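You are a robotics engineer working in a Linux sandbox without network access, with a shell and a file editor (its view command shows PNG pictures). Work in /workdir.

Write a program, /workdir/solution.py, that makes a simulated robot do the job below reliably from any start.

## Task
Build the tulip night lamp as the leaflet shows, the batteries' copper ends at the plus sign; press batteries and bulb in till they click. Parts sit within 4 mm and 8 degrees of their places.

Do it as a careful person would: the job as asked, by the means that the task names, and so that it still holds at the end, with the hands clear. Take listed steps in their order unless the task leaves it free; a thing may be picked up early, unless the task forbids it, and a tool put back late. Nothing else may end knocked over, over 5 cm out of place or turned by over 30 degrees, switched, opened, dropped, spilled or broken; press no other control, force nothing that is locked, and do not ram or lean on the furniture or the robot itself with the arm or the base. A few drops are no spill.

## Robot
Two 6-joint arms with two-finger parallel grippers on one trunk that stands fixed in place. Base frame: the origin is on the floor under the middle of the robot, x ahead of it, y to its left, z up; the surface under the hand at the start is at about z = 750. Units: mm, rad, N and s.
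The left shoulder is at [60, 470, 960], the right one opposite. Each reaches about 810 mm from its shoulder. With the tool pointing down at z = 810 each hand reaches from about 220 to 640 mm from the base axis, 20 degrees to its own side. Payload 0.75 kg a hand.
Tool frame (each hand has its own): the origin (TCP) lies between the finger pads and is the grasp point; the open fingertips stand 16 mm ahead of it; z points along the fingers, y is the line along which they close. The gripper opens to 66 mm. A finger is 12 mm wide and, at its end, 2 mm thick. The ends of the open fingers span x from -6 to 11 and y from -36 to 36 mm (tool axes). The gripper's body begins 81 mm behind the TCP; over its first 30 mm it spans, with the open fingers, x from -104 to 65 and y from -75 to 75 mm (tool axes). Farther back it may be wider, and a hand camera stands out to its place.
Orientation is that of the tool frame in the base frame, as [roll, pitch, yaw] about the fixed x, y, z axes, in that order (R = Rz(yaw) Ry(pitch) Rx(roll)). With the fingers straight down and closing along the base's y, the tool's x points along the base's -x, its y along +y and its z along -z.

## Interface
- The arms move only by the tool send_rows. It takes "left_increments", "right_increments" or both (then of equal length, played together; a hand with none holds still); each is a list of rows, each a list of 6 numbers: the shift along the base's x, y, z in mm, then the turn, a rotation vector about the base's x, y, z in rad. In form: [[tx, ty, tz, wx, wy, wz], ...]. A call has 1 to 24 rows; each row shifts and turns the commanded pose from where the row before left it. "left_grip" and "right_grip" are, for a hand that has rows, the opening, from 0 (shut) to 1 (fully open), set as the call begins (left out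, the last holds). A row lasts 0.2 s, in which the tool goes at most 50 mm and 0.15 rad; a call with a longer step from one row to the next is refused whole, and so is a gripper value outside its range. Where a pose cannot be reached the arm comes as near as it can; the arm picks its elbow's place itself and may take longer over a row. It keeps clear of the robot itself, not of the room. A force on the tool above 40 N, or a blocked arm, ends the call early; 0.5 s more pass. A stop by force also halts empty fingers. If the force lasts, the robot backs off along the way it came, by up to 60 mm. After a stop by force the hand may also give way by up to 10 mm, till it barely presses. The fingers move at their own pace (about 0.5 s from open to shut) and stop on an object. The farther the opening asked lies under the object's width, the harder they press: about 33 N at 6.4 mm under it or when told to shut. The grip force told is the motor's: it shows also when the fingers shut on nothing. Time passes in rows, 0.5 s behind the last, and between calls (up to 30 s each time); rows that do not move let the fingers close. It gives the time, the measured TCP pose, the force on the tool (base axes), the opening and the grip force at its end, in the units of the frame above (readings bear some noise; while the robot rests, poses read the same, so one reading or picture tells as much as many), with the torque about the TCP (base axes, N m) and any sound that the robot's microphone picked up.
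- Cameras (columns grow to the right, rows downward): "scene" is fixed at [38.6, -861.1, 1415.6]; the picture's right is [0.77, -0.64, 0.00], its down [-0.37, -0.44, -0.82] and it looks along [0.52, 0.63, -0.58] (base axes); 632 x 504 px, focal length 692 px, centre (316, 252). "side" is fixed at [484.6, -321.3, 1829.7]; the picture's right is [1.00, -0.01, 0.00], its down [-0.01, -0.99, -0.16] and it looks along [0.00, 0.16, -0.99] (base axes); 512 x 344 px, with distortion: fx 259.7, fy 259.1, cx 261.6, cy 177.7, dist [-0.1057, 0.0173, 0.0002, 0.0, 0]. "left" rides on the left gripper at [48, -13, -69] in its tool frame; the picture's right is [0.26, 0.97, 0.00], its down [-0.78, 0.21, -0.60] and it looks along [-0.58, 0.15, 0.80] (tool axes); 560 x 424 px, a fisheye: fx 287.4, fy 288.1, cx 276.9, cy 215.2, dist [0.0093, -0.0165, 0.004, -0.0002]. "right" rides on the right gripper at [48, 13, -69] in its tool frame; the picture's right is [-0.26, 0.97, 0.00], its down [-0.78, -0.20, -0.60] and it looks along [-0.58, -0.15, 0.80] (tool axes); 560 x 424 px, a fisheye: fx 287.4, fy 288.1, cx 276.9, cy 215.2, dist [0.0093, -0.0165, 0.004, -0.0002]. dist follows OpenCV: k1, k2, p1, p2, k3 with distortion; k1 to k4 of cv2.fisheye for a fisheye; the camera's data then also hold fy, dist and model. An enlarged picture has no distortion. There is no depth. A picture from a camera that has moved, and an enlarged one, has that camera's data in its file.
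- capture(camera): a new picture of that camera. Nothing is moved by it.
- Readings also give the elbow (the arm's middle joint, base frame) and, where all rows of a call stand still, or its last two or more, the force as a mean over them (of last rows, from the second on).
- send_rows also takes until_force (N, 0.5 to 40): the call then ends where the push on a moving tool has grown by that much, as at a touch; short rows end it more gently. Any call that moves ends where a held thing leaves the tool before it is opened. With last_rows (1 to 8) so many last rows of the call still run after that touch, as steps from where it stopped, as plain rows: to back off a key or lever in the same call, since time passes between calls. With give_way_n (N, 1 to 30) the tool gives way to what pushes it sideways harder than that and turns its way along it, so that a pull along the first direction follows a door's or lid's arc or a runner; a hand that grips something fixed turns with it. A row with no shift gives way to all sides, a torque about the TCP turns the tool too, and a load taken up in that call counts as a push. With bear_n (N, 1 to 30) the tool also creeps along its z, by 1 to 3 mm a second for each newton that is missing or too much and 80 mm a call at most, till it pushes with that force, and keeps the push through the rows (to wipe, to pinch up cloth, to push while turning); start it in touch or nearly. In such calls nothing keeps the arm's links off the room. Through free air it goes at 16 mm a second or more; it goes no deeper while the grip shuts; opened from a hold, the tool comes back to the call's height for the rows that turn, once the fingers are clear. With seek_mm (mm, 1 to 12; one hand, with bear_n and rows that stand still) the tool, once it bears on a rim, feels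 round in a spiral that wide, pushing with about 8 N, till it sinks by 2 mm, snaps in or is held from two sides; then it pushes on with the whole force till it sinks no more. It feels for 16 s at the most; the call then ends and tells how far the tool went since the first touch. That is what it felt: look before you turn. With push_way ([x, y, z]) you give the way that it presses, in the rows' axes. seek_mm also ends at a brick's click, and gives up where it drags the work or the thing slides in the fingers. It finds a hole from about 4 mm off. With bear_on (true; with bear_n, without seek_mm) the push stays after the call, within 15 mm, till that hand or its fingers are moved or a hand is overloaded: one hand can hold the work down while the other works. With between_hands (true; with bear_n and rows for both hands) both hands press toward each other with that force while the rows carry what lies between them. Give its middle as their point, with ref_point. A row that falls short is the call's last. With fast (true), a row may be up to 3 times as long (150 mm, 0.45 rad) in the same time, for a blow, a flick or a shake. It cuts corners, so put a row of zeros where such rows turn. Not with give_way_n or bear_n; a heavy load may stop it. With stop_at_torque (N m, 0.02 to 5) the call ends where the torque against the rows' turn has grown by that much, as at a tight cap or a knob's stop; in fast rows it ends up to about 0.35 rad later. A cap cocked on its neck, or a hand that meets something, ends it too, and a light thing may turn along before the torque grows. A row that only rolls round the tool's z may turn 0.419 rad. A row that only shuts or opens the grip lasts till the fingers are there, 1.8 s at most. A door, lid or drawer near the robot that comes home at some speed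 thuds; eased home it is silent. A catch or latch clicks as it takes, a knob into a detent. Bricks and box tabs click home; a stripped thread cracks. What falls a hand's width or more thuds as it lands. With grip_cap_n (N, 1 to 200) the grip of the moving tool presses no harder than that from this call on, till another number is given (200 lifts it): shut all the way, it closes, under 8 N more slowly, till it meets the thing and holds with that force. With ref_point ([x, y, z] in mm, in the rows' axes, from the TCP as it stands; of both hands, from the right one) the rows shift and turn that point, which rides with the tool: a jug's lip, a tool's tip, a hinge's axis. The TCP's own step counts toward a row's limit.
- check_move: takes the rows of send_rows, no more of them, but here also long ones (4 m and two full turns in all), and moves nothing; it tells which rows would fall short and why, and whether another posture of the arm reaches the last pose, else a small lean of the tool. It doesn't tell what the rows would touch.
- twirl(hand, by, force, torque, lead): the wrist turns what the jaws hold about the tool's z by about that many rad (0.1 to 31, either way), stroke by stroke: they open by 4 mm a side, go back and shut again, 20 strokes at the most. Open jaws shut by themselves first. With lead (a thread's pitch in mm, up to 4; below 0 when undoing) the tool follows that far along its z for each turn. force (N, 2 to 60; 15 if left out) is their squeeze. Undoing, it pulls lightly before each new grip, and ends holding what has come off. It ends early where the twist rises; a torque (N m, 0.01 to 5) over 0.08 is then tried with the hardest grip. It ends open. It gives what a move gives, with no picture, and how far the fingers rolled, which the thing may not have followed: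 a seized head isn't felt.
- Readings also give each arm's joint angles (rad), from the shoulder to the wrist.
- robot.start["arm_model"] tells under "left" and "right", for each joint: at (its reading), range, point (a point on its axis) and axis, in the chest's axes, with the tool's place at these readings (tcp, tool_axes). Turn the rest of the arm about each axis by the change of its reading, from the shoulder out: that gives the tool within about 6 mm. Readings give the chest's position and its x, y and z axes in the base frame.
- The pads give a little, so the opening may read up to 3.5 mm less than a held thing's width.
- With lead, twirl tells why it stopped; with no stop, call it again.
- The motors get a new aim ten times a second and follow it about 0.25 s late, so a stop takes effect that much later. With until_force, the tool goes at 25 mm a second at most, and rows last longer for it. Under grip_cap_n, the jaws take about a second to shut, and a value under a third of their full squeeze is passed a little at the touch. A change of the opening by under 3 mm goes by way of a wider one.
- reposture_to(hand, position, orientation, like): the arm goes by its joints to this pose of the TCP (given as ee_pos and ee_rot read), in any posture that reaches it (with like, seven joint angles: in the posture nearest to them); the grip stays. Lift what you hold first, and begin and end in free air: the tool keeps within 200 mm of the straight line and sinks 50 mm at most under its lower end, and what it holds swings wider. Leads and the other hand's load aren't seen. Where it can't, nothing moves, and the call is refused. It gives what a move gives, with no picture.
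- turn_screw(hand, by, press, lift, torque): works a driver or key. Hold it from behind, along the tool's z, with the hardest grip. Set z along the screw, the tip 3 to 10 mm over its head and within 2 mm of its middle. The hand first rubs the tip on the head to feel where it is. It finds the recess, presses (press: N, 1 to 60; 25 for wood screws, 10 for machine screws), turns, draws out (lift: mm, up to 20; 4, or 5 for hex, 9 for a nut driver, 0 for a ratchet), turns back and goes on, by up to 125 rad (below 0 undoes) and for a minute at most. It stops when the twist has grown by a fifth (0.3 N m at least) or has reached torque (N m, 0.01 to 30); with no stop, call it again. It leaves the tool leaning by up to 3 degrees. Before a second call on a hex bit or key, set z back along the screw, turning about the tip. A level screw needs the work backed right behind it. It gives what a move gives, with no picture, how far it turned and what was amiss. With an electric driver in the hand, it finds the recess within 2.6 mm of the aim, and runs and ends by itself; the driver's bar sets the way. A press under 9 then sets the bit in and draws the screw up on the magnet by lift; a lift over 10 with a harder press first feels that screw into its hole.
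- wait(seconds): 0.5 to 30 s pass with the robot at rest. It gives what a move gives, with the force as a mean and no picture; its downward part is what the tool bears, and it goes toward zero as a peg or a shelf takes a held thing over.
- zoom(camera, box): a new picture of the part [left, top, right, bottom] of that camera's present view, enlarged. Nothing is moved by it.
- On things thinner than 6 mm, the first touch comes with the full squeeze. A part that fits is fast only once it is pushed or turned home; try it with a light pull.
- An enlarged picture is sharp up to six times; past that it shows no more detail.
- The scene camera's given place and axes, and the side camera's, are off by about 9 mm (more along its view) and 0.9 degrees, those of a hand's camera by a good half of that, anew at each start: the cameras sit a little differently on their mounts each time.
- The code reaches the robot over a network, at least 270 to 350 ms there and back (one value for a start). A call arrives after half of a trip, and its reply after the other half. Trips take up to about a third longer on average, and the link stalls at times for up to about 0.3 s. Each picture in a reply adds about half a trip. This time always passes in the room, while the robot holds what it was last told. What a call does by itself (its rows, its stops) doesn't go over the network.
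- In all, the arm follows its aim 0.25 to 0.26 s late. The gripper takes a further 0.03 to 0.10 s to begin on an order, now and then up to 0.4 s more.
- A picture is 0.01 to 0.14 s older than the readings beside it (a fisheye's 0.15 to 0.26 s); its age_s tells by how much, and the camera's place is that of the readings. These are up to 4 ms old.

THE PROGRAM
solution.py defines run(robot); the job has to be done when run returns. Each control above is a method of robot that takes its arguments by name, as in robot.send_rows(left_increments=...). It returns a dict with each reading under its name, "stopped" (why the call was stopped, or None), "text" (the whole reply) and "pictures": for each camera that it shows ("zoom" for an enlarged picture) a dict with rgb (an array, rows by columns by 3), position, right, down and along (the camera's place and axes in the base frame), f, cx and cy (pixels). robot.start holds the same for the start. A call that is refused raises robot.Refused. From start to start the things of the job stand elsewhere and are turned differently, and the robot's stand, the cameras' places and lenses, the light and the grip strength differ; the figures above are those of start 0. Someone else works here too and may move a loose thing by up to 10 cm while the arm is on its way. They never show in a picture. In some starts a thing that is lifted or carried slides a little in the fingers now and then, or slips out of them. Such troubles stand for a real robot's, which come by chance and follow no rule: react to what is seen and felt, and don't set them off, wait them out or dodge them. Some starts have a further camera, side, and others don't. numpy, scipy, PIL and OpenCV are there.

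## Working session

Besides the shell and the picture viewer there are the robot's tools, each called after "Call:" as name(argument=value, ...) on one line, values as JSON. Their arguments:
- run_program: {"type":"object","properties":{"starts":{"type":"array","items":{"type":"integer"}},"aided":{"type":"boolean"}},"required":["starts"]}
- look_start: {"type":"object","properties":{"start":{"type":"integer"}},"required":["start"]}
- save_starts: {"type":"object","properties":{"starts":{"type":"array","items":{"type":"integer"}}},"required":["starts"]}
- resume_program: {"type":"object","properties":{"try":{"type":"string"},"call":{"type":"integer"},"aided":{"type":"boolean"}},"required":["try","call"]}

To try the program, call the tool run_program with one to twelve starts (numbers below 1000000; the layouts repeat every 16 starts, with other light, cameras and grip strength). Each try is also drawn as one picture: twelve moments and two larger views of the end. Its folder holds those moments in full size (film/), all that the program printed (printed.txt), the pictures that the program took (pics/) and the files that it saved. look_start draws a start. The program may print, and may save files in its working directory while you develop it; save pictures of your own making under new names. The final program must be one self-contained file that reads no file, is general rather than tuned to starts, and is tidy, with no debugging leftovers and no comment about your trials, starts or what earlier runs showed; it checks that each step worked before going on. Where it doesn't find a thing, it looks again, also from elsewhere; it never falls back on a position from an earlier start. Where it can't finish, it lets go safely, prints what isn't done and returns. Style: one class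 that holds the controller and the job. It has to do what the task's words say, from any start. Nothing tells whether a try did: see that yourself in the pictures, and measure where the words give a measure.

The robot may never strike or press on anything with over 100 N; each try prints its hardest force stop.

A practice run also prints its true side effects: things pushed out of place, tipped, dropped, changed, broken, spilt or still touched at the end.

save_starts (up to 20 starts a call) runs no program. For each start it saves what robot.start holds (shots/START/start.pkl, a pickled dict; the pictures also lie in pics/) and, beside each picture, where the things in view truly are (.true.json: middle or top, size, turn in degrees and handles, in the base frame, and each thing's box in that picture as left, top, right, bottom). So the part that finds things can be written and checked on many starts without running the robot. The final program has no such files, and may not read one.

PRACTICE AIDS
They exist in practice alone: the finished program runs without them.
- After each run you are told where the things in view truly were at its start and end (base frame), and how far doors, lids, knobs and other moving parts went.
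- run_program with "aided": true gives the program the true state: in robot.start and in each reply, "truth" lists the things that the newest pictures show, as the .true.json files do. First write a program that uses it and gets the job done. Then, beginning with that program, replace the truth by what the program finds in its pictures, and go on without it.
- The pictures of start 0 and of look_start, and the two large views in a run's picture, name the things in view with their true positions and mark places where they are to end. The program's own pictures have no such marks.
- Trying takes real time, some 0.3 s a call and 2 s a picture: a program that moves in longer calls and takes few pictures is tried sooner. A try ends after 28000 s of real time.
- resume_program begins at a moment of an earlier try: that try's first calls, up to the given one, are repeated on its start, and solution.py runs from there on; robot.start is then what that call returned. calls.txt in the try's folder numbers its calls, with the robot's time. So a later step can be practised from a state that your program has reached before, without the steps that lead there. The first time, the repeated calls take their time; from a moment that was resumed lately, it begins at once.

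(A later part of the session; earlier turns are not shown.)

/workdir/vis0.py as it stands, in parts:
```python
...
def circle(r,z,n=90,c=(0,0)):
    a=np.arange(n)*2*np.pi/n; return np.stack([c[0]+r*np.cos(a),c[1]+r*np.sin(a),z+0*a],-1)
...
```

```bash
cd /workdir
mkdir -p src; cat > src/a_base.py <<'EOF'
"""Builds the tulip night lamp: batteries, deck, bulb, tulips, dome and bow ring go onto the foot.

Each hand first calibrates its joints and camera on things of known shape. Every part is then found by
its colour, posed by fitting its outline, gripped, measured again in the hand and steered to its place.
Lengths are in mm, angles in rad, and poses are 4 x 4 matrices in the base frame.
"""
from functools import lru_cache
from itertools import product
from types import SimpleNamespace as Record

import cv2
import numpy as np
from scipy.optimize import least_squares
from scipy.spatial.transform import Rotation

# ---------------------------------------------------------------- poses

X, Y, Z = np.eye(3)
DOWN = np.diag([-1., 1., -1.])
TABLE = 750.


def unit(v):
    return v / (np.linalg.norm(v, axis=-1, keepdims=True) + 1e-12)


def rot(vector):
    return cv2.Rodrigues(np.asarray(vector, float))[0]


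def rotvec(R):
    return Rotation.from_matrix(R).as_rotvec()


def pose(R=np.eye(3), p=(0, 0, 0)):
    T = np.eye(4)
    T[:3, :3], T[:3, 3] = R, p
    return T


def inv(T):
    return pose(T[:3, :3].T, -T[:3, :3].T @ T[:3, 3])


def apply(T, points):
    return np.asarray(points, float) @ T[:3, :3].T + T[:3, 3]


def shifted(T, by):
    return pose(T[:3, :3], T[:3, 3] + by)


def twist(x):
    """The pose of six numbers: a shift and a rotation vector."""
    return pose(rot(x[3:]), x[:3])


def untwist(T):
    return np.r_[T[:3, 3], rotvec(T[:3, :3])]


def spin(angle):
    return pose(rot(Z * angle))


def frame(z, x=X):
    """The rotation with that z axis whose x axis is nearest to x."""
    z = unit(np.asarray(z, float))
    y = np.cross(z, x)
    y = unit(y if np.linalg.norm(y) > 1e-6 else np.cross(z, Y + Z / 2))
    return np.stack([np.cross(y, z), y, z], 1)


def angle(a, b):
    return np.arccos(np.clip(unit(a) @ unit(b), -1, 1))


def yaw_of(T):
    return np.arctan2(T[1, 0], T[0, 0])


def wrap(a, period=2 * np.pi):
    return (a + period / 2) % period - period / 2


# ---------------------------------------------------------------- the arms

SIDE = {'right': 1, 'left': -1}
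OTHER = {'right': 'left', 'left': 'right'}
UPPER_ARM, FOREARM, HAND = np.array([59.55, 0., 300.]), 300., 199.7
FLANGE = np.array([[0., 0., 1.], [0., 1., 0.], [-1., 0., 0.]])
LOWEST = np.array([-1.9, -1.2, .3, -2.7, .2, -2.95])
HIGHEST = np.array([1.9, 1.15, 2.85, 2.7, 2.1, 2.95])


def shoulder(hand):
    return np.array([60., -470. * SIDE[hand], 960.])


def chain(hand, q):
    """The tool's pose at the joint angles q, with each joint's axis and a point on it."""
    waist = rot(Z * q[0])
    elbow = shoulder(hand) + waist @ rot(Y * q[1]) @ UPPER_ARM
    forearm = waist @ rot(Y * (q[1] + q[2] - np.pi / 2))
    wrist = elbow + forearm[:, 0] * FOREARM
    rolled = forearm @ rot(X * q[3])
    flange = rolled @ rot(Y * q[4]) @ rot(X * q[5])
    axes = np.array([Z, waist[:, 1], waist[:, 1], forearm[:, 0], rolled[:, 1], flange[:, 0]])
    points = np.array([shoulder(hand), shoulder(hand), elbow, wrist, wrist, wrist])
    return pose(flange @ FLANGE, wrist + flange[:, 0] * HAND), axes, points


def forward(hand, q):
    return chain(hand, q)[0]


def jacobian(hand, q):
    T, axes, points = chain(hand, q)
    return np.vstack([np.cross(axes, T[:3, 3] - points).T, axes.T])


def inverse(hand, T):
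    """The joint angles for a tool pose, elbow up; a pose out of reach gives a stretched arm."""
    w = T[:3, 3] - HAND * T[:3, 2] - shoulder(hand)
    upper = np.linalg.norm(UPPER_ARM)
    d = np.clip(np.linalg.norm(w), 30, upper + FOREARM - .01)
    rise = np.arctan2(w[2], np.hypot(w[0], w[1]))
    at_shoulder = np.arccos((upper ** 2 + d * d - FOREARM ** 2) / (2 * upper * d))
    at_wrist = np.arccos((FOREARM ** 2 + d * d - upper ** 2) / (2 * FOREARM * d))
    q0 = np.arctan2(w[1], w[0])
    q1 = np.pi / 2 - rise - at_shoulder - np.arctan2(UPPER_ARM[0], UPPER_ARM[2])
    q2 = np.pi / 2 - q1 - rise + at_wrist
    M = (rot(Z * q0) @ rot(Y * (at_wrist - rise))).T @ T[:3, :3] @ FLANGE.T
    return np.array([q0, q1, q2, np.arctan2(M[1, 0], -M[2, 0]), np.arccos(np.clip(M[0, 0], -1, 1)),
                     np.arctan2(M[0, 1], M[0, 2])])

EOF
cat > src/b_solid.py <<'EOF'

# ---------------------------------------------------------------- solids and their outlines


def piece(kind, outline, T, height=0., merges=False):
    """A polygon [(a, b, colour of the side that follows)], anticlockwise, turned or drawn along z."""
    corners = np.array([p[:2] for p in outline], float)
    low = corners.min(0) - 1
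    grid = np.zeros((((corners.max(0) + 1 - low) * 5).astype(int) + 1)[::-1], np.uint8)
    cv2.fillPoly(grid, [np.round((corners - low) * 80).astype(np.int32)], 1, shift=4)
    grid = cv2.erode(grid, np.ones((3, 3), np.uint8))
    if kind == 'lathe' and corners[:, 0].min() == 0:
        grid[:, :7] = grid[:, 7:8]
    sides = np.roll(corners, -1, 0) - corners
    along = unit(sides)
    return Record(kind=kind, corners=corners, colours=[p[2] for p in outline], T=T, back=inv(T), height=height,
                  merges=merges, grid=grid, low=low, lengths=np.linalg.norm(sides, axis=1), along=along,
                  normals=along[:, ::-1] * (1, -1))


def lathe(profile, T=np.eye(4), merges=False):
    return piece('lathe', profile, T, merges=merges)


def prism(outline, colour, height, T=np.eye(4), merges=True):
    return piece('prism', [(a, b, colour) for a, b in outline], T, height, merges)


def box(low, high, colour, merges=True):
    (x0, y0, z0), (x1, y1, z1) = np.minimum(low, high), np.maximum(low, high)
    return prism([(x0, y0), (x1, y0), (x1, y1), (x0, y1)], colour, z1 - z0, pose(p=Z * z0), merges)


def inside(part, points):
    p = apply(part.back, points)
    flat = np.stack([np.hypot(p[..., 0], p[..., 1]), p[..., 2]], -1) if part.kind == 'lathe' else p[..., :2]
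    cell = np.clip(((flat - part.low) * 5 + .5).astype(int), 0, np.array(part.grid.shape[::-1]) - 1)
    hit = part.grid[cell[..., 1], cell[..., 0]] > 0
    return hit if part.kind == 'lathe' else hit & (p[..., 2] > .1) & (p[..., 2] < part.height - .1)


def spread(a, b, step):
    n = max(1, int(round(np.linalg.norm(b - a) / step)))
    return a + (b - a) * ((np.arange(n) + .5) / n)[:, None]


def turned(v, a):
    return np.stack([v[..., 0] * np.cos(a), v[..., 0] * np.sin(a), v[..., 1] + 0 * a], -1)


def lathe_edges(part, eye, step):
    """Yields points, tangents, outward directions and the inner colour of the edges facing the eye."""
    for i, (r, z) in enumerate(part.corners):
        before, after = part.colours[i - 1], part.colours[i]
        if r > 0 and (before or after):
            n = max(16, int(2 * np.pi * r / step))
            a = np.arange(n) * 2 * np.pi / n
            points, tangents = turned(part.corners[i], a), turned(X[:2], a + np.pi / 2)
            rays = unit(eye - points)
            f0, f1 = ((turned(part.normals[k], a) * rays).sum(1) for k in (i - 1, i))
            convex = part.along[i - 1] @ part.normals[i] > 0
            crease = (f0 > .1) & (f1 > .1) & (before != after) & bool(before and after)
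            for keep, way, colour in (((f0 > 0) & (f1 <= 0) & convex | crease, part.along[i - 1], before),
                                      ((f1 > 0) & (f0 <= 0) & convex, -part.along[i], after)):
                if colour:
                    yield points[keep], tangents[keep], turned(way, a)[keep], colour
        nr, nz = part.normals[i]
        cosine = (nr * r - nz * (eye[2] - z)) / (nr * np.hypot(eye[0], eye[1]) + 1e-9)
        if after and nr > .05 and abs(cosine) < 1:
            flat = spread(part.corners[i], part.corners[i] + part.along[i] * part.lengths[i], step)
            for side in (-1, 1):
                a = np.full(len(flat), np.arctan2(eye[1], eye[0]) + side * np.arccos(cosine))
                yield turned(flat, a), turned(part.along[i], a), turned(part.normals[i], a), after


def prism_edges(part, eye, step):
    facing = ((eye[:2] - part.corners) * part.normals).sum(1) > 0
    caps = ((0., eye[2] < 0, -Z), (part.height, eye[2] > part.height, Z))
    for i, corner in enumerate(part.corners):
        a, along, out = np.r_[corner, 0], np.r_[part.along[i], 0], np.r_[part.normals[i], 0]
        lines = [(a + Z * z, a + Z * z + along * part.lengths[i], along, out if seen else normal)
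                 for z, seen, normal in caps if seen != facing[i]]
        if facing[i] != facing[i - 1] and part.height > 1:
            lines.append((a, a + Z * part.height, Z, -along if facing[i] else np.r_[part.along[i - 1], 0]))
        for start, end, tangent, way in lines if part.colours[i] else ():
            points = spread(start, end, step)
            yield points, np.tile(tangent, (len(points), 1)), np.tile(way, (len(points), 1)), part.colours[i]


def outline(shape, eye, others=()):
    """The edges of a shape that can be seen from the eye, past the others [(shape, its pose)]."""
    found = []
    for part in shape.pieces:
        trace = lathe_edges if part.kind == 'lathe' else prism_edges
        for points, tangents, ways, colour in trace(part, apply(part.back, eye), shape.step):
            R = part.T[:3, :3].T
            found.append((apply(part.T, points), tangents @ R, ways @ R, np.full(len(points), colour, 'U8'),
                          np.full(len(points), part.merges)))
    points, tangents, ways, colours, merges = (np.concatenate(column) for column in zip(*found))
    rays = unit(eye - points)
    ways = unit(np.cross(rays, tangents)) * np.sign((np.cross(rays, tangents) * ways).sum(1))[:, None]
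    steps = np.geomspace(.8, shape.depth, 32)[None, :, None]
    ahead = (points + .1 * ways)[:, None] + rays[:, None] * steps
    behind = (points + .5 * ways)[:, None] - rays[:, None] * (steps - .8)
    keep = np.ones(len(points), bool)
    for part in shape.pieces:
        keep[keep] = ~inside(part, ahead[keep]).any(1)
        alike = keep & merges & np.isin(colours, [c for c in part.colours if c]) & part.merges
        keep[alike] = ~inside(part, behind[alike]).any(1)
    steps = np.geomspace(1.5, 160, 48)[None, :, None]
    for other, T in others:
        ahead = apply(inv(T), points[:, None] + rays[:, None] * steps)
        for part in other.pieces:
            keep[keep] = ~inside(part, ahead[keep]).any(1)
    return points[keep], tangents[keep], ways[keep], colours[keep]

EOF
cat > src/d_vision.py <<'EOF'

# ---------------------------------------------------------------- pictures


def ramp(x, zero, one):
    return np.clip((x - zero) / (one - zero), 0, 1)


def band(x, a, b, c, d):
    return ramp(x, a, b) * ramp(x, d, c)


COLOURS = {
    'wood': lambda h, s, v: band(h, 14, 22, 42, 52) * ramp(s, .22, .36) * ramp(v, .08, .16),
    'black': lambda h, s, v: ramp(s, .42, .25) * ramp(v, .5, .35),
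    'red': lambda h, s, v: band(h, -20, -10, 8, 16) * ramp(s, .45, .6) * ramp(v, .12, .2),
    'green': lambda h, s, v: band(h, 75, 90, 130, 145) * ramp(s, .2, .32) * ramp(v, .05, .1),
    'stem': lambda h, s, v: band(h, 112, 128, 165, 178) * ramp(s, .2, .35) * ramp(v, .04, .09),
    'hole': lambda h, s, v: ramp(v, .2, .1),
    'teal': lambda h, s, v: band(h, 162, 174, 198, 210) * ramp(s, .22, .38) * ramp(v, .06, .12),
    'copper': lambda h, s, v: band(h, 0, 8, 23, 29) * ramp(s, .42, .58) * ramp(v, .12, .22),
    'pink': lambda h, s, v: band(h, -48, -38, -14, -4) * ramp(s, .18, .3) * ramp(v, .1, .2),
    'gold': lambda h, s, v: band(h, 28, 36, 55, 68) * ramp(s, .35, .5) * ramp(v, .12, .22),
    'cream': lambda h, s, v: band(h, 36, 43, 65, 85) * band(s, .05, .12, .4, .55) * ramp(v, .25, .42),
    'white': lambda h, s, v: ramp(s, .2, .1) * ramp(v, .25, .42),
    'any': lambda h, s, v: .6 + 0 * v,
}


def member(colour, rgb):
    """How well each pixel fits a colour's name, from 0 to 1."""
    h, s, v = cv2.split(cv2.cvtColor(rgb.astype(np.float32) / 255, cv2.COLOR_RGB2HSV))
    return COLOURS[colour](np.where(h > 270, h - 360, h), s, v).astype(np.float32)


def lens_of(picture):
    return Record(f=np.array([picture['f'], picture.get('fy', picture['f'])]),
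                  centre=np.array([picture['cx'], picture['cy']]), size=np.array(picture['rgb'].shape[1::-1]),
                  k=np.array(picture['dist']) if picture.get('model') == 'fisheye' else None)


def camera_of(picture):
    u, _, vt = np.linalg.svd(np.array([picture[axis] for axis in ('right', 'down', 'along')]).T)
    return pose(u @ vt, picture['position'])


def bend(k, t):
    return t * (1 + t ** 2 * (k[0] + t ** 2 * (k[1] + t ** 2 * (k[2] + t ** 2 * k[3]))))


def project(lens, points):
    """Pixels of points given in the camera's axes."""
    flat, depth = points[..., :2], points[..., 2:]
    if lens.k is None:
        return flat / np.maximum(depth, 1e-3) * lens.f + lens.centre
    r = np.linalg.norm(flat, axis=-1, keepdims=True) + 1e-9
    return flat / r * bend(lens.k, np.arctan2(r, depth)) * lens.f + lens.centre


def pixels_of(view, points):
    return project(view.lens, apply(inv(view.T), points))


def rays_of(view, pixels):
    """Directions of sight, in the base frame."""
    flat = (np.asarray(pixels, float) - view.lens.centre) / view.lens.f
    r = np.linalg.norm(flat, axis=-1, keepdims=True) + 1e-9
    t = np.arctan(r) if view.lens.k is None else r - (bend(view.lens.k, r) - r)
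    return np.concatenate([flat / r * np.sin(t), np.cos(t)], -1) @ view.T[:3, :3].T


def on_level(view, pixels, z):
    rays = rays_of(view, pixels)
    return view.T[:3, 3] + rays * (z - view.T[2, 3]) / np.minimum(rays[..., 2:], -1e-3)


def sample(image, pixels, outside=None):
    at = np.asarray(pixels, np.float32)
    border = dict(borderMode=cv2.BORDER_REPLICATE) if outside is None else dict(borderValue=outside)
    return cv2.remap(image, at[..., 0], at[..., 1], cv2.INTER_LINEAR, **border)


def covered(view, pixels):
    """Whether pixels lie outside the picture or behind the fingers."""
    return sample(view.mask, pixels, 1.) > .3


# ---------------------------------------------------------------- fitting a shape to pictures


def find_edges(view, shape, T, reach, others):
    """For each point of the shape's outline, the likeliest edge within reach pixels across it."""
    seen = inv(view.T) @ T
    points, tangents, ways, colours = outline(shape, inv(seen)[:3, 3], [(s, inv(T) @ P) for s, P in others])
    pixels = project(view.lens, apply(seen, points))
    keep = ~covered(view, pixels[None])[0] if len(points) else np.zeros(0, bool)
    if keep.sum() < 8:
        return None
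    points, tangents, ways, colours, pixels = (a[keep] for a in (points, tangents, ways, colours, pixels))
    across = unit(project(view.lens, apply(seen, points + .05 * tangents)) - pixels)[:, ::-1] * (1, -1)
    across *= np.sign(((project(view.lens, apply(seen, points + .05 * ways)) - pixels) * across).sum(1))[:, None]
    offsets = np.arange(-int(2 * reach) - 7, int(2 * reach) + 8) / 2
    tone = sample(view.tone, pixels[:, None] + across[:, None] * offsets[None, :, None])
    fits = np.zeros(tone.shape[:2], np.float32)
    for colour in set(colours):
        fits[colours == colour] = member(colour, tone[colours == colour])
    slope = np.linalg.norm(tone[:, 7:-3] - tone[:, 3:-7], axis=2)
    worth = (slope / (slope + 12) * fits[:, :-10] * (1 - .7 * fits[:, 10:]))[:, 1:-1]
    worth *= (slope[:, 1:-1] >= slope[:, :-2]) & (slope[:, 1:-1] > slope[:, 2:])
    offsets = offsets[6:-6]
    best, row = np.argmax(worth * np.exp(-.7 * (offsets / reach) ** 2), 1), np.arange(len(points))
    a, b, c = (slope[row, best + i] for i in range(3))
    offset = offsets[best] + np.clip(.25 * (a - c) / np.minimum(a - 2 * b + c, -1e-6), -.25, .25)
    return Record(points=points, across=across, colours=colours, worth=worth[row, best],
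                  targets=pixels + across * offset[:, None])


def misfit(view, edges, T):
    """The edges' distances from the outline, and how these change with the shape's pose."""
    seen = inv(view.T) @ T
    pixels = project(view.lens, apply(seen, edges.points))
    moved = project(view.lens, apply(seen, edges.points + .01 * np.eye(3)[:, None]))
    G = ((moved - pixels) * edges.across).sum(2).T / .01
    return ((edges.targets - pixels) * edges.across).sum(1), np.hstack([G, np.cross(edges.points, G)])


def fit(views, shape, T, reaches, spreads, around=None, others=(), play=0.):
    """The shape's pose that best explains the edges in the views.

    The pose is drawn toward the pose around, which is trusted to the six spreads along and about its own
    axes. Each camera may be off sideways by play, and along its view by some more.
    """
    around = T if around is None else around
    trust = np.diag(1 / np.asarray(spreads, float) ** 2)
    slips = [np.zeros(3) for _ in views]
    for reach in reaches:
        found = [find_edges(v, shape, shifted(T, slip), reach, others) for v, slip in zip(views, slips)]
        for width in (.5, .3, .2):
            off = inv(around) @ T
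            B = np.kron(np.eye(2), off[:3, :3])
            seen, pull, parts = np.zeros((6, 6)), -B.T @ trust @ untwist(off), {}
            for i, (view, edges) in enumerate(zip(views, found)):
                if edges is None:
                    continue
                r, J = misfit(view, edges, shifted(T, slips[i]))
                w = np.minimum(3 * edges.worth, 1) / (1 + (r / max(.7, reach * width)) ** 2) ** 2
                edges.good = (abs(r) < 1.3) & (edges.worth > .07)
                w /= max(1, reach / 2) ** 2 * shape.doubt
                H, b = J.T @ (J * w[:, None]), J.T @ (w * (r + J[:, :3] @ T[:3, :3].T @ slips[i]))
                if play:
                    sight = apply(inv(T), view.T[:3, 3])
                    loose = play ** 2 * np.eye(3) + .008 ** 2 * np.outer(sight, sight)
                    gain = np.linalg.inv(H[:3, :3] + np.linalg.inv(loose))
                    parts[i] = gain @ b[:3], gain @ H[:3]
                    H, b = H - H[:, :3] @ parts[i][1], b - H[:, :3] @ parts[i][0]
                seen, pull = seen + H, pull + b
            step = np.linalg.solve(seen + B.T @ trust @ B, pull)
            for i, (start, rate) in parts.items():
                slips[i] = T[:3, :3] @ (start - rate @ step)
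            T = T @ twist(step)
    shares = [0. if e is None else e.good.mean() for e in found]
    counts = [0 if e is None else int(e.good.sum()) for e in found]
    return Record(T=T, shares=shares, share=shares[0], count=counts[0], seen=seen, edges=found)


def likeness(view, shape, poses, width):
    """How well the shape's colours fill its outline, for many poses that look much alike."""
    seen = inv(view.T) @ np.asarray(poses)
    points, _, ways, colours = outline(shape, inv(seen[len(seen) // 2])[:3, 3])
    pick = slice(None, None, max(1, len(points) // 120))
    points, ways, colours = points[pick], ways[pick], colours[pick]
    blur = max(.6, width / 2 * view.lens.f[0] / np.linalg.norm(seen[len(seen) // 2, :3, 3]))
    total = np.zeros(len(seen))
    for colour in set(colours):
        image = cv2.GaussianBlur(member(colour, view.tone) * (1 - view.mask), (0, 0), blur)
        for sign in (1, -1):
            at = (points - sign * width * ways)[colours == colour]
            pixels = project(view.lens, np.einsum('kij,nj->kni', seen[:, :3, :3], at) + seen[:, None, :3, 3])
            total += sign * sample(image, pixels, 0.).sum(1)
    return total / max(1, len(points))

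EOF
cat > build.py <<'EOF'
import glob,sys
def source(skip=()):
    return '\n'.join(open(f).read().rstrip('\n')+'\n' for f in sorted(glob.glob('/workdir/src/*.py')) if not any(s in f for s in skip))
def load():
    import types
    m=types.ModuleType('S'); src=source(); open('/workdir/pics/S.py','w').write(src); exec(compile(src,'/workdir/pics/S.py','exec'),m.__dict__); return m
if __name__=='__main__':
    src=source()
    if len(sys.argv)>1: src+='\n\n'+open(sys.argv[1]).read()
    open('/workdir/solution.py','w').write(src)
EOF
cat > dev.py <<'EOF'
import build, pickle, numpy as np, cv2, time, sys
from PIL import Image
S=build.load(); globals().update({k:v for k,v in S.__dict__.items() if not k.startswith('__')})
np.set_printoptions(precision=2,suppress=True,linewidth=200,legacy='1.25')
def mkview(p,mask=None,T=None):
    m=np.zeros(p['rgb'].shape[:2],np.float32) if mask is None else mask.astype(np.float32)
    return Record(lens=lens_of(p),T=camera_of(p) if T is None else T,tone=cv2.GaussianBlur(p['rgb'].astype(np.float32),(0,0),.6),mask=m,rgb=p['rgb'])
def draw(v,edges,T=None,k=1,crop=None):
    im=cv2.resize((255*(np.clip(v.tone,0,255)/255)**.8).astype(np.uint8),None,fx=k,fy=k,interpolation=cv2.INTER_CUBIC)
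    if edges is None: return im
    uv=pixels_of(v,apply(T,edges.points))
    for p,g in zip(uv,edges.good): cv2.circle(im,tuple(int(round(x)) for x in (p+.5)*k-.5),1,(0,255,255) if g else (255,0,0),-1)
    if crop:
        c=((uv.min(0)+uv.max(0))/2*k); r=max(np.ptp(uv,axis=0).max()*k*.6,30)
        im=cv2.warpAffine(im,np.array([[crop/2/r,0,crop/2-c[0]*crop/2/r],[0,crop/2/r,crop/2-c[1]*crop/2/r]]),(crop,crop),flags=cv2.INTER_AREA)
    return im
def sheet(ims,cols,name='pics/m.png'):
    h=max(i.shape[0] for i in ims); w=max(i.shape[1] for i in ims); M=np.zeros(((len(ims)+cols-1)//cols*h,cols*w,3),np.uint8)
    for k,i in enumerate(ims): M[k//cols*h:k//cols*h+i.shape[0],k%cols*w:k%cols*w+i.shape[1]]=i
    Image.fromarray(M).save(name)
def tune(make,par,free,cases,spreads,rounds=3,reaches=(3,2,2),minshare=.6):
    """cases: list of [views,T]; refines parameters of make(**par)"""
    from scipy.spatial import cKDTree
    for it in range(rounds):
        shape=make(**par); alts=[make(**{**par,k:par[k]+.02}) for k in free]; H=np.eye(len(free))*.5; b=np.zeros(len(free)); sh=[]
        for c in cases:
            f=fit(c[0],shape,c[1],reaches,spreads); c[1]=f.T; sh.append(f.share)
            Hc=np.zeros((6+len(free),)*2); bc=np.zeros(6+len(free)); Hc[:6,:6]=np.diag(1/np.array(spreads,float)**2)
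            for v,e,s in zip(c[0],f.edges,f.shares):
                if e is None or s<minshare: continue
                r,J=misfit(v,e,f.T); eye=apply(inv(f.T),v.T[:3,3]); cols=[]
                for a in alts:
                    P=outline(a,eye)[0]; d,i=cKDTree(P).query(e.points); cols.append(((P[i]-e.points)*J[:,:3]).sum(1)/.02*(d<.1))
                J=np.c_[J,np.array(cols).T]; w=np.minimum(3*e.worth,1)/(1+r**2)**2; Hc+=J.T@(J*w[:,None]); bc+=J.T@(w*r)
            g=Hc[6:,:6]@np.linalg.inv(Hc[:6,:6]); H+=Hc[6:,6:]-g@Hc[:6,6:]; b+=bc[6:]-g@bc[:6]
        x=np.linalg.solve(H,b)
        for k,d in zip(free,x): par[k]=round(par[k]+float(np.clip(d,-1,1)),2)
        print('share %.2f'%np.mean(sh),{k:par[k] for k in free})
    return par
EOF
cat > t1.py <<'EOF'
from dev import *
def make(fl=10,hy=21.5,sw=4,st=11.5,wi=26.5,wo=29,ww=7.5,wt=24,c0=17.5,c1=22.5,ci=7.5,co=9.5,ct=21,px=35,py=0.5,pa=5.5,pb=2,zo=41,ri=57.5,zi=41,zb=0.01):
    P=[lathe([(0,zb,None),(66,zb,'wood'),(66,zo,'wood'),(64,43,'wood'),(ri+2,43,'wood'),(ri,zi,'wood'),(ri,30,None),(52.5,30,None),(52.5,fl,None),(0,fl,None)])]
    for y in (-hy,hy):
        P.append(box((-wi,y-sw,fl),(wi,y+sw,st),'black'))
        for s in (-1,1):
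            P.append(box((s*wi,y-ww,fl),(s*wo,y+ww,wt),'black'))
            P+=[box((s*c0,y+t*ci,fl),(s*c1,y+t*co,ct),'black') for t in (-1,1)]
    arm=np.array([(pa,-pb),(pa,pb),(pb,pb)]); P.append(prism(np.vstack([arm@rot(Z*k*np.pi/2)[:2,:2].T for k in range(4)])+(px,py),'red',.2,pose(p=Z*fl)))
    return Record(pieces=P,step=2.,depth=130,doubt=1)
import inspect
par={k:v.default for k,v in inspect.signature(make).parameters.items()}
cases=[]
for e in pickle.load(open('pics/foot_es.pkl','rb')):
    v=mkview(e['pic']); T=pose(rot(Z*np.radians(e['thing']['yaw'])),e['o']); cases.append([[v],T])
L=pickle.load(open('runs/003_start0/log.pkl','rb'))
mask=np.zeros((424,560),np.uint8); cv2.fillPoly(mask,[np.array([(190,172),(198,215),(170,424),(0,424),(0,255),(80,245)]),np.array([(345,128),(560,150),(560,424),(420,424),(345,185)])],1)
for s in (4,11):
    D=pickle.load(open(f'runs/005_start{s}/log.pkl','rb')); O=pickle.load(open(f'pics/fits{s}.pkl','rb'))
    for e,o in list(zip(D['log'],O))[:40:2]:
        if o['score']>.85: v=mkview(e['pic'],mask); cases.append([[v],v.T@o['Tc']])
print(len(cases)); t0=time.time()
sp=[30]*3+[.1]*3
par=tune(make,par,[k for k in par],cases,sp,2,(5,3,2),.4)
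par=tune(make,par,[k for k in par],cases,sp,3,(3,2),.5); print(time.time()-t0)
m=make(**par); ims=[]
for c in cases[:2]+cases[5:6]:
    f=fit(c[0],m,c[1],(2,),sp); ims.append(draw(c[0][0],f.edges[0],f.T,2 if len(ims)<2 else 4,640))
sheet(ims,3)
EOF
python3 t1.py
```

```text
33
share 0.77 {'fl': 10.37, 'hy': 21.2, 'sw': 3.91, 'st': 11.86, 'wi': 26.29, 'wo': 28.9, 'ww': 7.31, 'wt': 23.71, 'c0': 17.41, 'c1': 22.52, 'ci': 7.61, 'co': 9.74, 'ct': 21.13, 'px': 35.16, 'py': 0.86, 'pa': 5.18, 'pb': 2.02, 'zo': 40.84, 'ri': 57.05, 'zi': 40.82, 'zb': 1.01}
share 0.79 {'fl': 10.63, 'hy': 21.09, 'sw': 3.9, 'st': 12.11, 'wi': 26.17, 'wo': 28.87, 'ww': 7.24, 'wt': 23.62, 'c0': 17.35, 'c1': 22.57, 'ci': 7.7, 'co': 9.87, 'ct': 21.19, 'px': 35.2, 'py': 1.46, 'pa': 5.09, 'pb': 2.0, 'zo': 40.81, 'ri': 56.91, 'zi': 41.07, 'zb': 2.01}
share 0.80 {'fl': 10.7, 'hy': 21.06, 'sw': 3.89, 'st': 12.17, 'wi': 26.12, 'wo': 28.86, 'ww': 7.21, 'wt': 23.51, 'c0': 17.31, 'c1': 22.64, 'ci': 7.78, 'co': 9.93, 'ct': 21.03, 'px': 35.29, 'py': 2.14, 'pa': 5.07, 'pb': 2.0, 'zo': 40.78, 'ri': 56.88, 'zi': 41.14, 'zb': 2.29}
share 0.81 {'fl': 10.72, 'hy': 21.06, 'sw': 3.89, 'st': 12.19, 'wi': 26.1, 'wo': 28.87, 'ww': 7.19, 'wt': 23.44, 'c0': 17.3, 'c1': 22.68, 'ci': 7.81, 'co': 9.94, 'ct': 20.93, 'px': 35.32, 'py': 2.54, 'pa': 5.29, 'pb': 1.99, 'zo': 40.78, 'ri': 56.93, 'zi': 41.28, 'zb': 2.37}
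share 0.81 {'fl': 10.77, 'hy': 21.05, 'sw': 3.89, 'st': 12.23, 'wi': 26.08, 'wo': 28.87, 'ww': 7.19, 'wt': 23.45, 'c0': 17.28, 'c1': 22.71, 'ci': 7.82, 'co': 9.94, 'ct': 20.91, 'px': 35.3, 'py': 2.65, 'pa': 5.41, 'pb': 1.98, 'zo': 40.79, 'ri': 56.9, 'zi': 41.41, 'zb': 2.49}
229.48471307754517
```

View /workdir/pics/m.png

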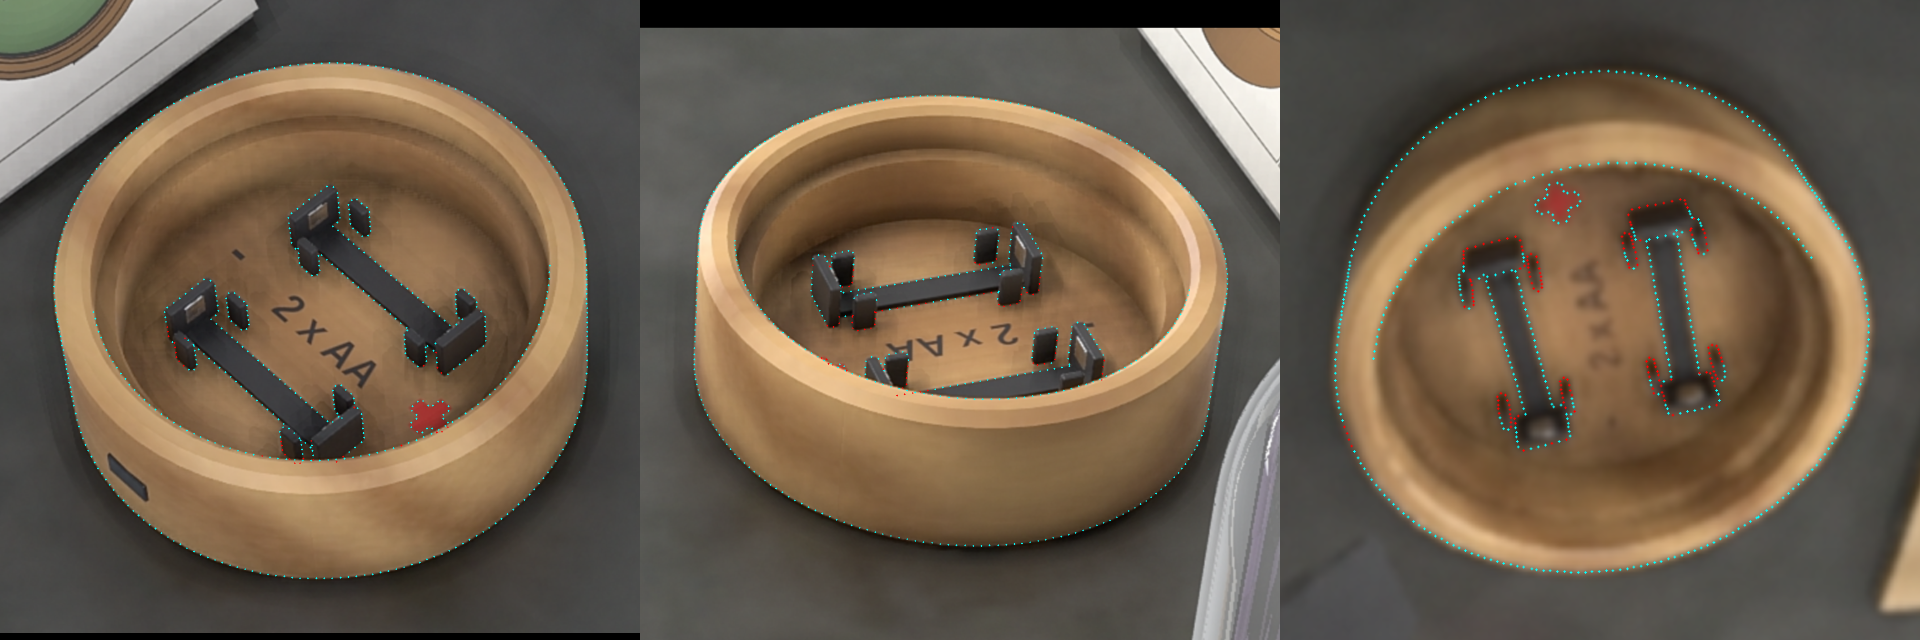

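```bash
cd /workdir && ls && wc -l src/*.py && cat build.py && cat src/a_base.py
```

```text
__pycache__
a1.py
a2.py
build.py
dev.py
fit0.py
g1.py
g2.py
g3.py
g4.py
geo.py
kin.py
mont.py
pics
runs
shots
solution.py
src
start0
t1.py
tools_list.py
vis0.py
  136 src/a_base.py
  116 src/b_solid.py
  181 src/d_vision.py
  433 total
import glob,sys
def source(skip=()):
    return '\n'.join(open(f).read().rstrip('\n')+'\n' for f in sorted(glob.glob('/workdir/src/*.py')) if not any(s in f for s in skip))
def load():
    import types
    m=types.ModuleType('S'); src=source(); open('/workdir/pics/S.py','w').write(src); exec(compile(src,'/workdir/pics/S.py','exec'),m.__dict__); return m
if __name__=='__main__':
    src=source()
    if len(sys.argv)>1: src+='\n\n'+open(sys.argv[1]).read()
    open('/workdir/solution.py','w').write(src)
"""Builds the tulip night lamp: batteries, deck, bulb, tulips, dome and bow ring go onto the foot.

Each hand first calibrates its joints and camera on things of known shape. Every part is then found by
its colour, posed by fitting its outline, gripped, measured again in the hand and steered to its place.
Lengths are in mm, angles in rad, and poses are 4 x 4 matrices in the base frame.
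"""
from functools import lru_cache
from itertools import product
from types import SimpleNamespace as Record

import cv2
import numpy as np
from scipy.optimize import least_squares
from scipy.spatial.transform import Rotation

# ---------------------------------------------------------------- poses

X, Y, Z = np.eye(3)
DOWN = np.diag([-1., 1., -1.])
TABLE = 750.


def unit(v):
    return v / (np.linalg.norm(v, axis=-1, keepdims=True) + 1e-12)


def rot(vector):
    return cv2.Rodrigues(np.asarray(vector, float))[0]


def rotvec(R):
    return Rotation.from_matrix(R).as_rotvec()


def pose(R=np.eye(3), p=(0, 0, 0)):
    T = np.eye(4)
    T[:3, :3], T[:3, 3] = R, p
    return T


def inv(T):
    return pose(T[:3, :3].T, -T[:3, :3].T @ T[:3, 3])


def apply(T, points):
    return np.asarray(points, float) @ T[:3, :3].T + T[:3, 3]


def shifted(T, by):
    return pose(T[:3, :3], T[:3, 3] + by)


def twist(x):
    """The pose of six numbers: a shift and a rotation vector."""
    return pose(rot(x[3:]), x[:3])


def untwist(T):
    return np.r_[T[:3, 3], rotvec(T[:3, :3])]


def spin(angle):
    return pose(rot(Z * angle))


def frame(z, x=X):
    """The rotation with that z axis whose x axis is nearest to x."""
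    z = unit(np.asarray(z, float))
    y = np.cross(z, x)
    y = unit(y if np.linalg.norm(y) > 1e-6 else np.cross(z, Y + Z / 2))
    return np.stack([np.cross(y, z), y, z], 1)


def angle(a, b):
    return np.arccos(np.clip(unit(a) @ unit(b), -1, 1))


def yaw_of(T):
    return np.arctan2(T[1, 0], T[0, 0])


def wrap(a, period=2 * np.pi):
    return (a + period / 2) % period - period / 2


# ---------------------------------------------------------------- the arms

SIDE = {'right': 1, 'left': -1}
OTHER = {'right': 'left', 'left': 'right'}
UPPER_ARM, FOREARM, HAND = np.array([59.55, 0., 300.]), 300., 199.7
FLANGE = np.array([[0., 0., 1.], [0., 1., 0.], [-1., 0., 0.]])
LOWEST = np.array([-1.9, -1.2, .3, -2.7, .2, -2.95])
HIGHEST = np.array([1.9, 1.15, 2.85, 2.7, 2.1, 2.95])


def shoulder(hand):
    return np.array([60., -470. * SIDE[hand], 960.])


def chain(hand, q):
    """The tool's pose at the joint angles q, with each joint's axis and a point on it."""
    waist = rot(Z * q[0])
    elbow = shoulder(hand) + waist @ rot(Y * q[1]) @ UPPER_ARM
    forearm = waist @ rot(Y * (q[1] + q[2] - np.pi / 2))
    wrist = elbow + forearm[:, 0] * FOREARM
    rolled = forearm @ rot(X * q[3])
    flange = rolled @ rot(Y * q[4]) @ rot(X * q[5])
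    axes = np.array([Z, waist[:, 1], waist[:, 1], forearm[:, 0], rolled[:, 1], flange[:, 0]])
    points = np.array([shoulder(hand), shoulder(hand), elbow, wrist, wrist, wrist])
    return pose(flange @ FLANGE, wrist + flange[:, 0] * HAND), axes, points


def forward(hand, q):
    return chain(hand, q)[0]


def jacobian(hand, q):
    T, axes, points = chain(hand, q)
    return np.vstack([np.cross(axes, T[:3, 3] - points).T, axes.T])


def inverse(hand, T):
    """The joint angles for a tool pose, elbow up; a pose out of reach gives a stretched arm."""
    w = T[:3, 3] - HAND * T[:3, 2] - shoulder(hand)
    upper = np.linalg.norm(UPPER_ARM)
    d = np.clip(np.linalg.norm(w), 30, upper + FOREARM - .01)
    rise = np.arctan2(w[2], np.hypot(w[0], w[1]))
    at_shoulder = np.arccos((upper ** 2 + d * d - FOREARM ** 2) / (2 * upper * d))
    at_wrist = np.arccos((FOREARM ** 2 + d * d - upper ** 2) / (2 * FOREARM * d))
    q0 = np.arctan2(w[1], w[0])
    q1 = np.pi / 2 - rise - at_shoulder - np.arctan2(UPPER_ARM[0], UPPER_ARM[2])
    q2 = np.pi / 2 - q1 - rise + at_wrist
    M = (rot(Z * q0) @ rot(Y * (at_wrist - rise))).T @ T[:3, :3] @ FLANGE.T
    return np.array([q0, q1, q2, np.arctan2(M[1, 0], -M[2, 0]), np.arccos(np.clip(M[0, 0], -1, 1)),
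                     np.arctan2(M[0, 1], M[0, 2])])
```

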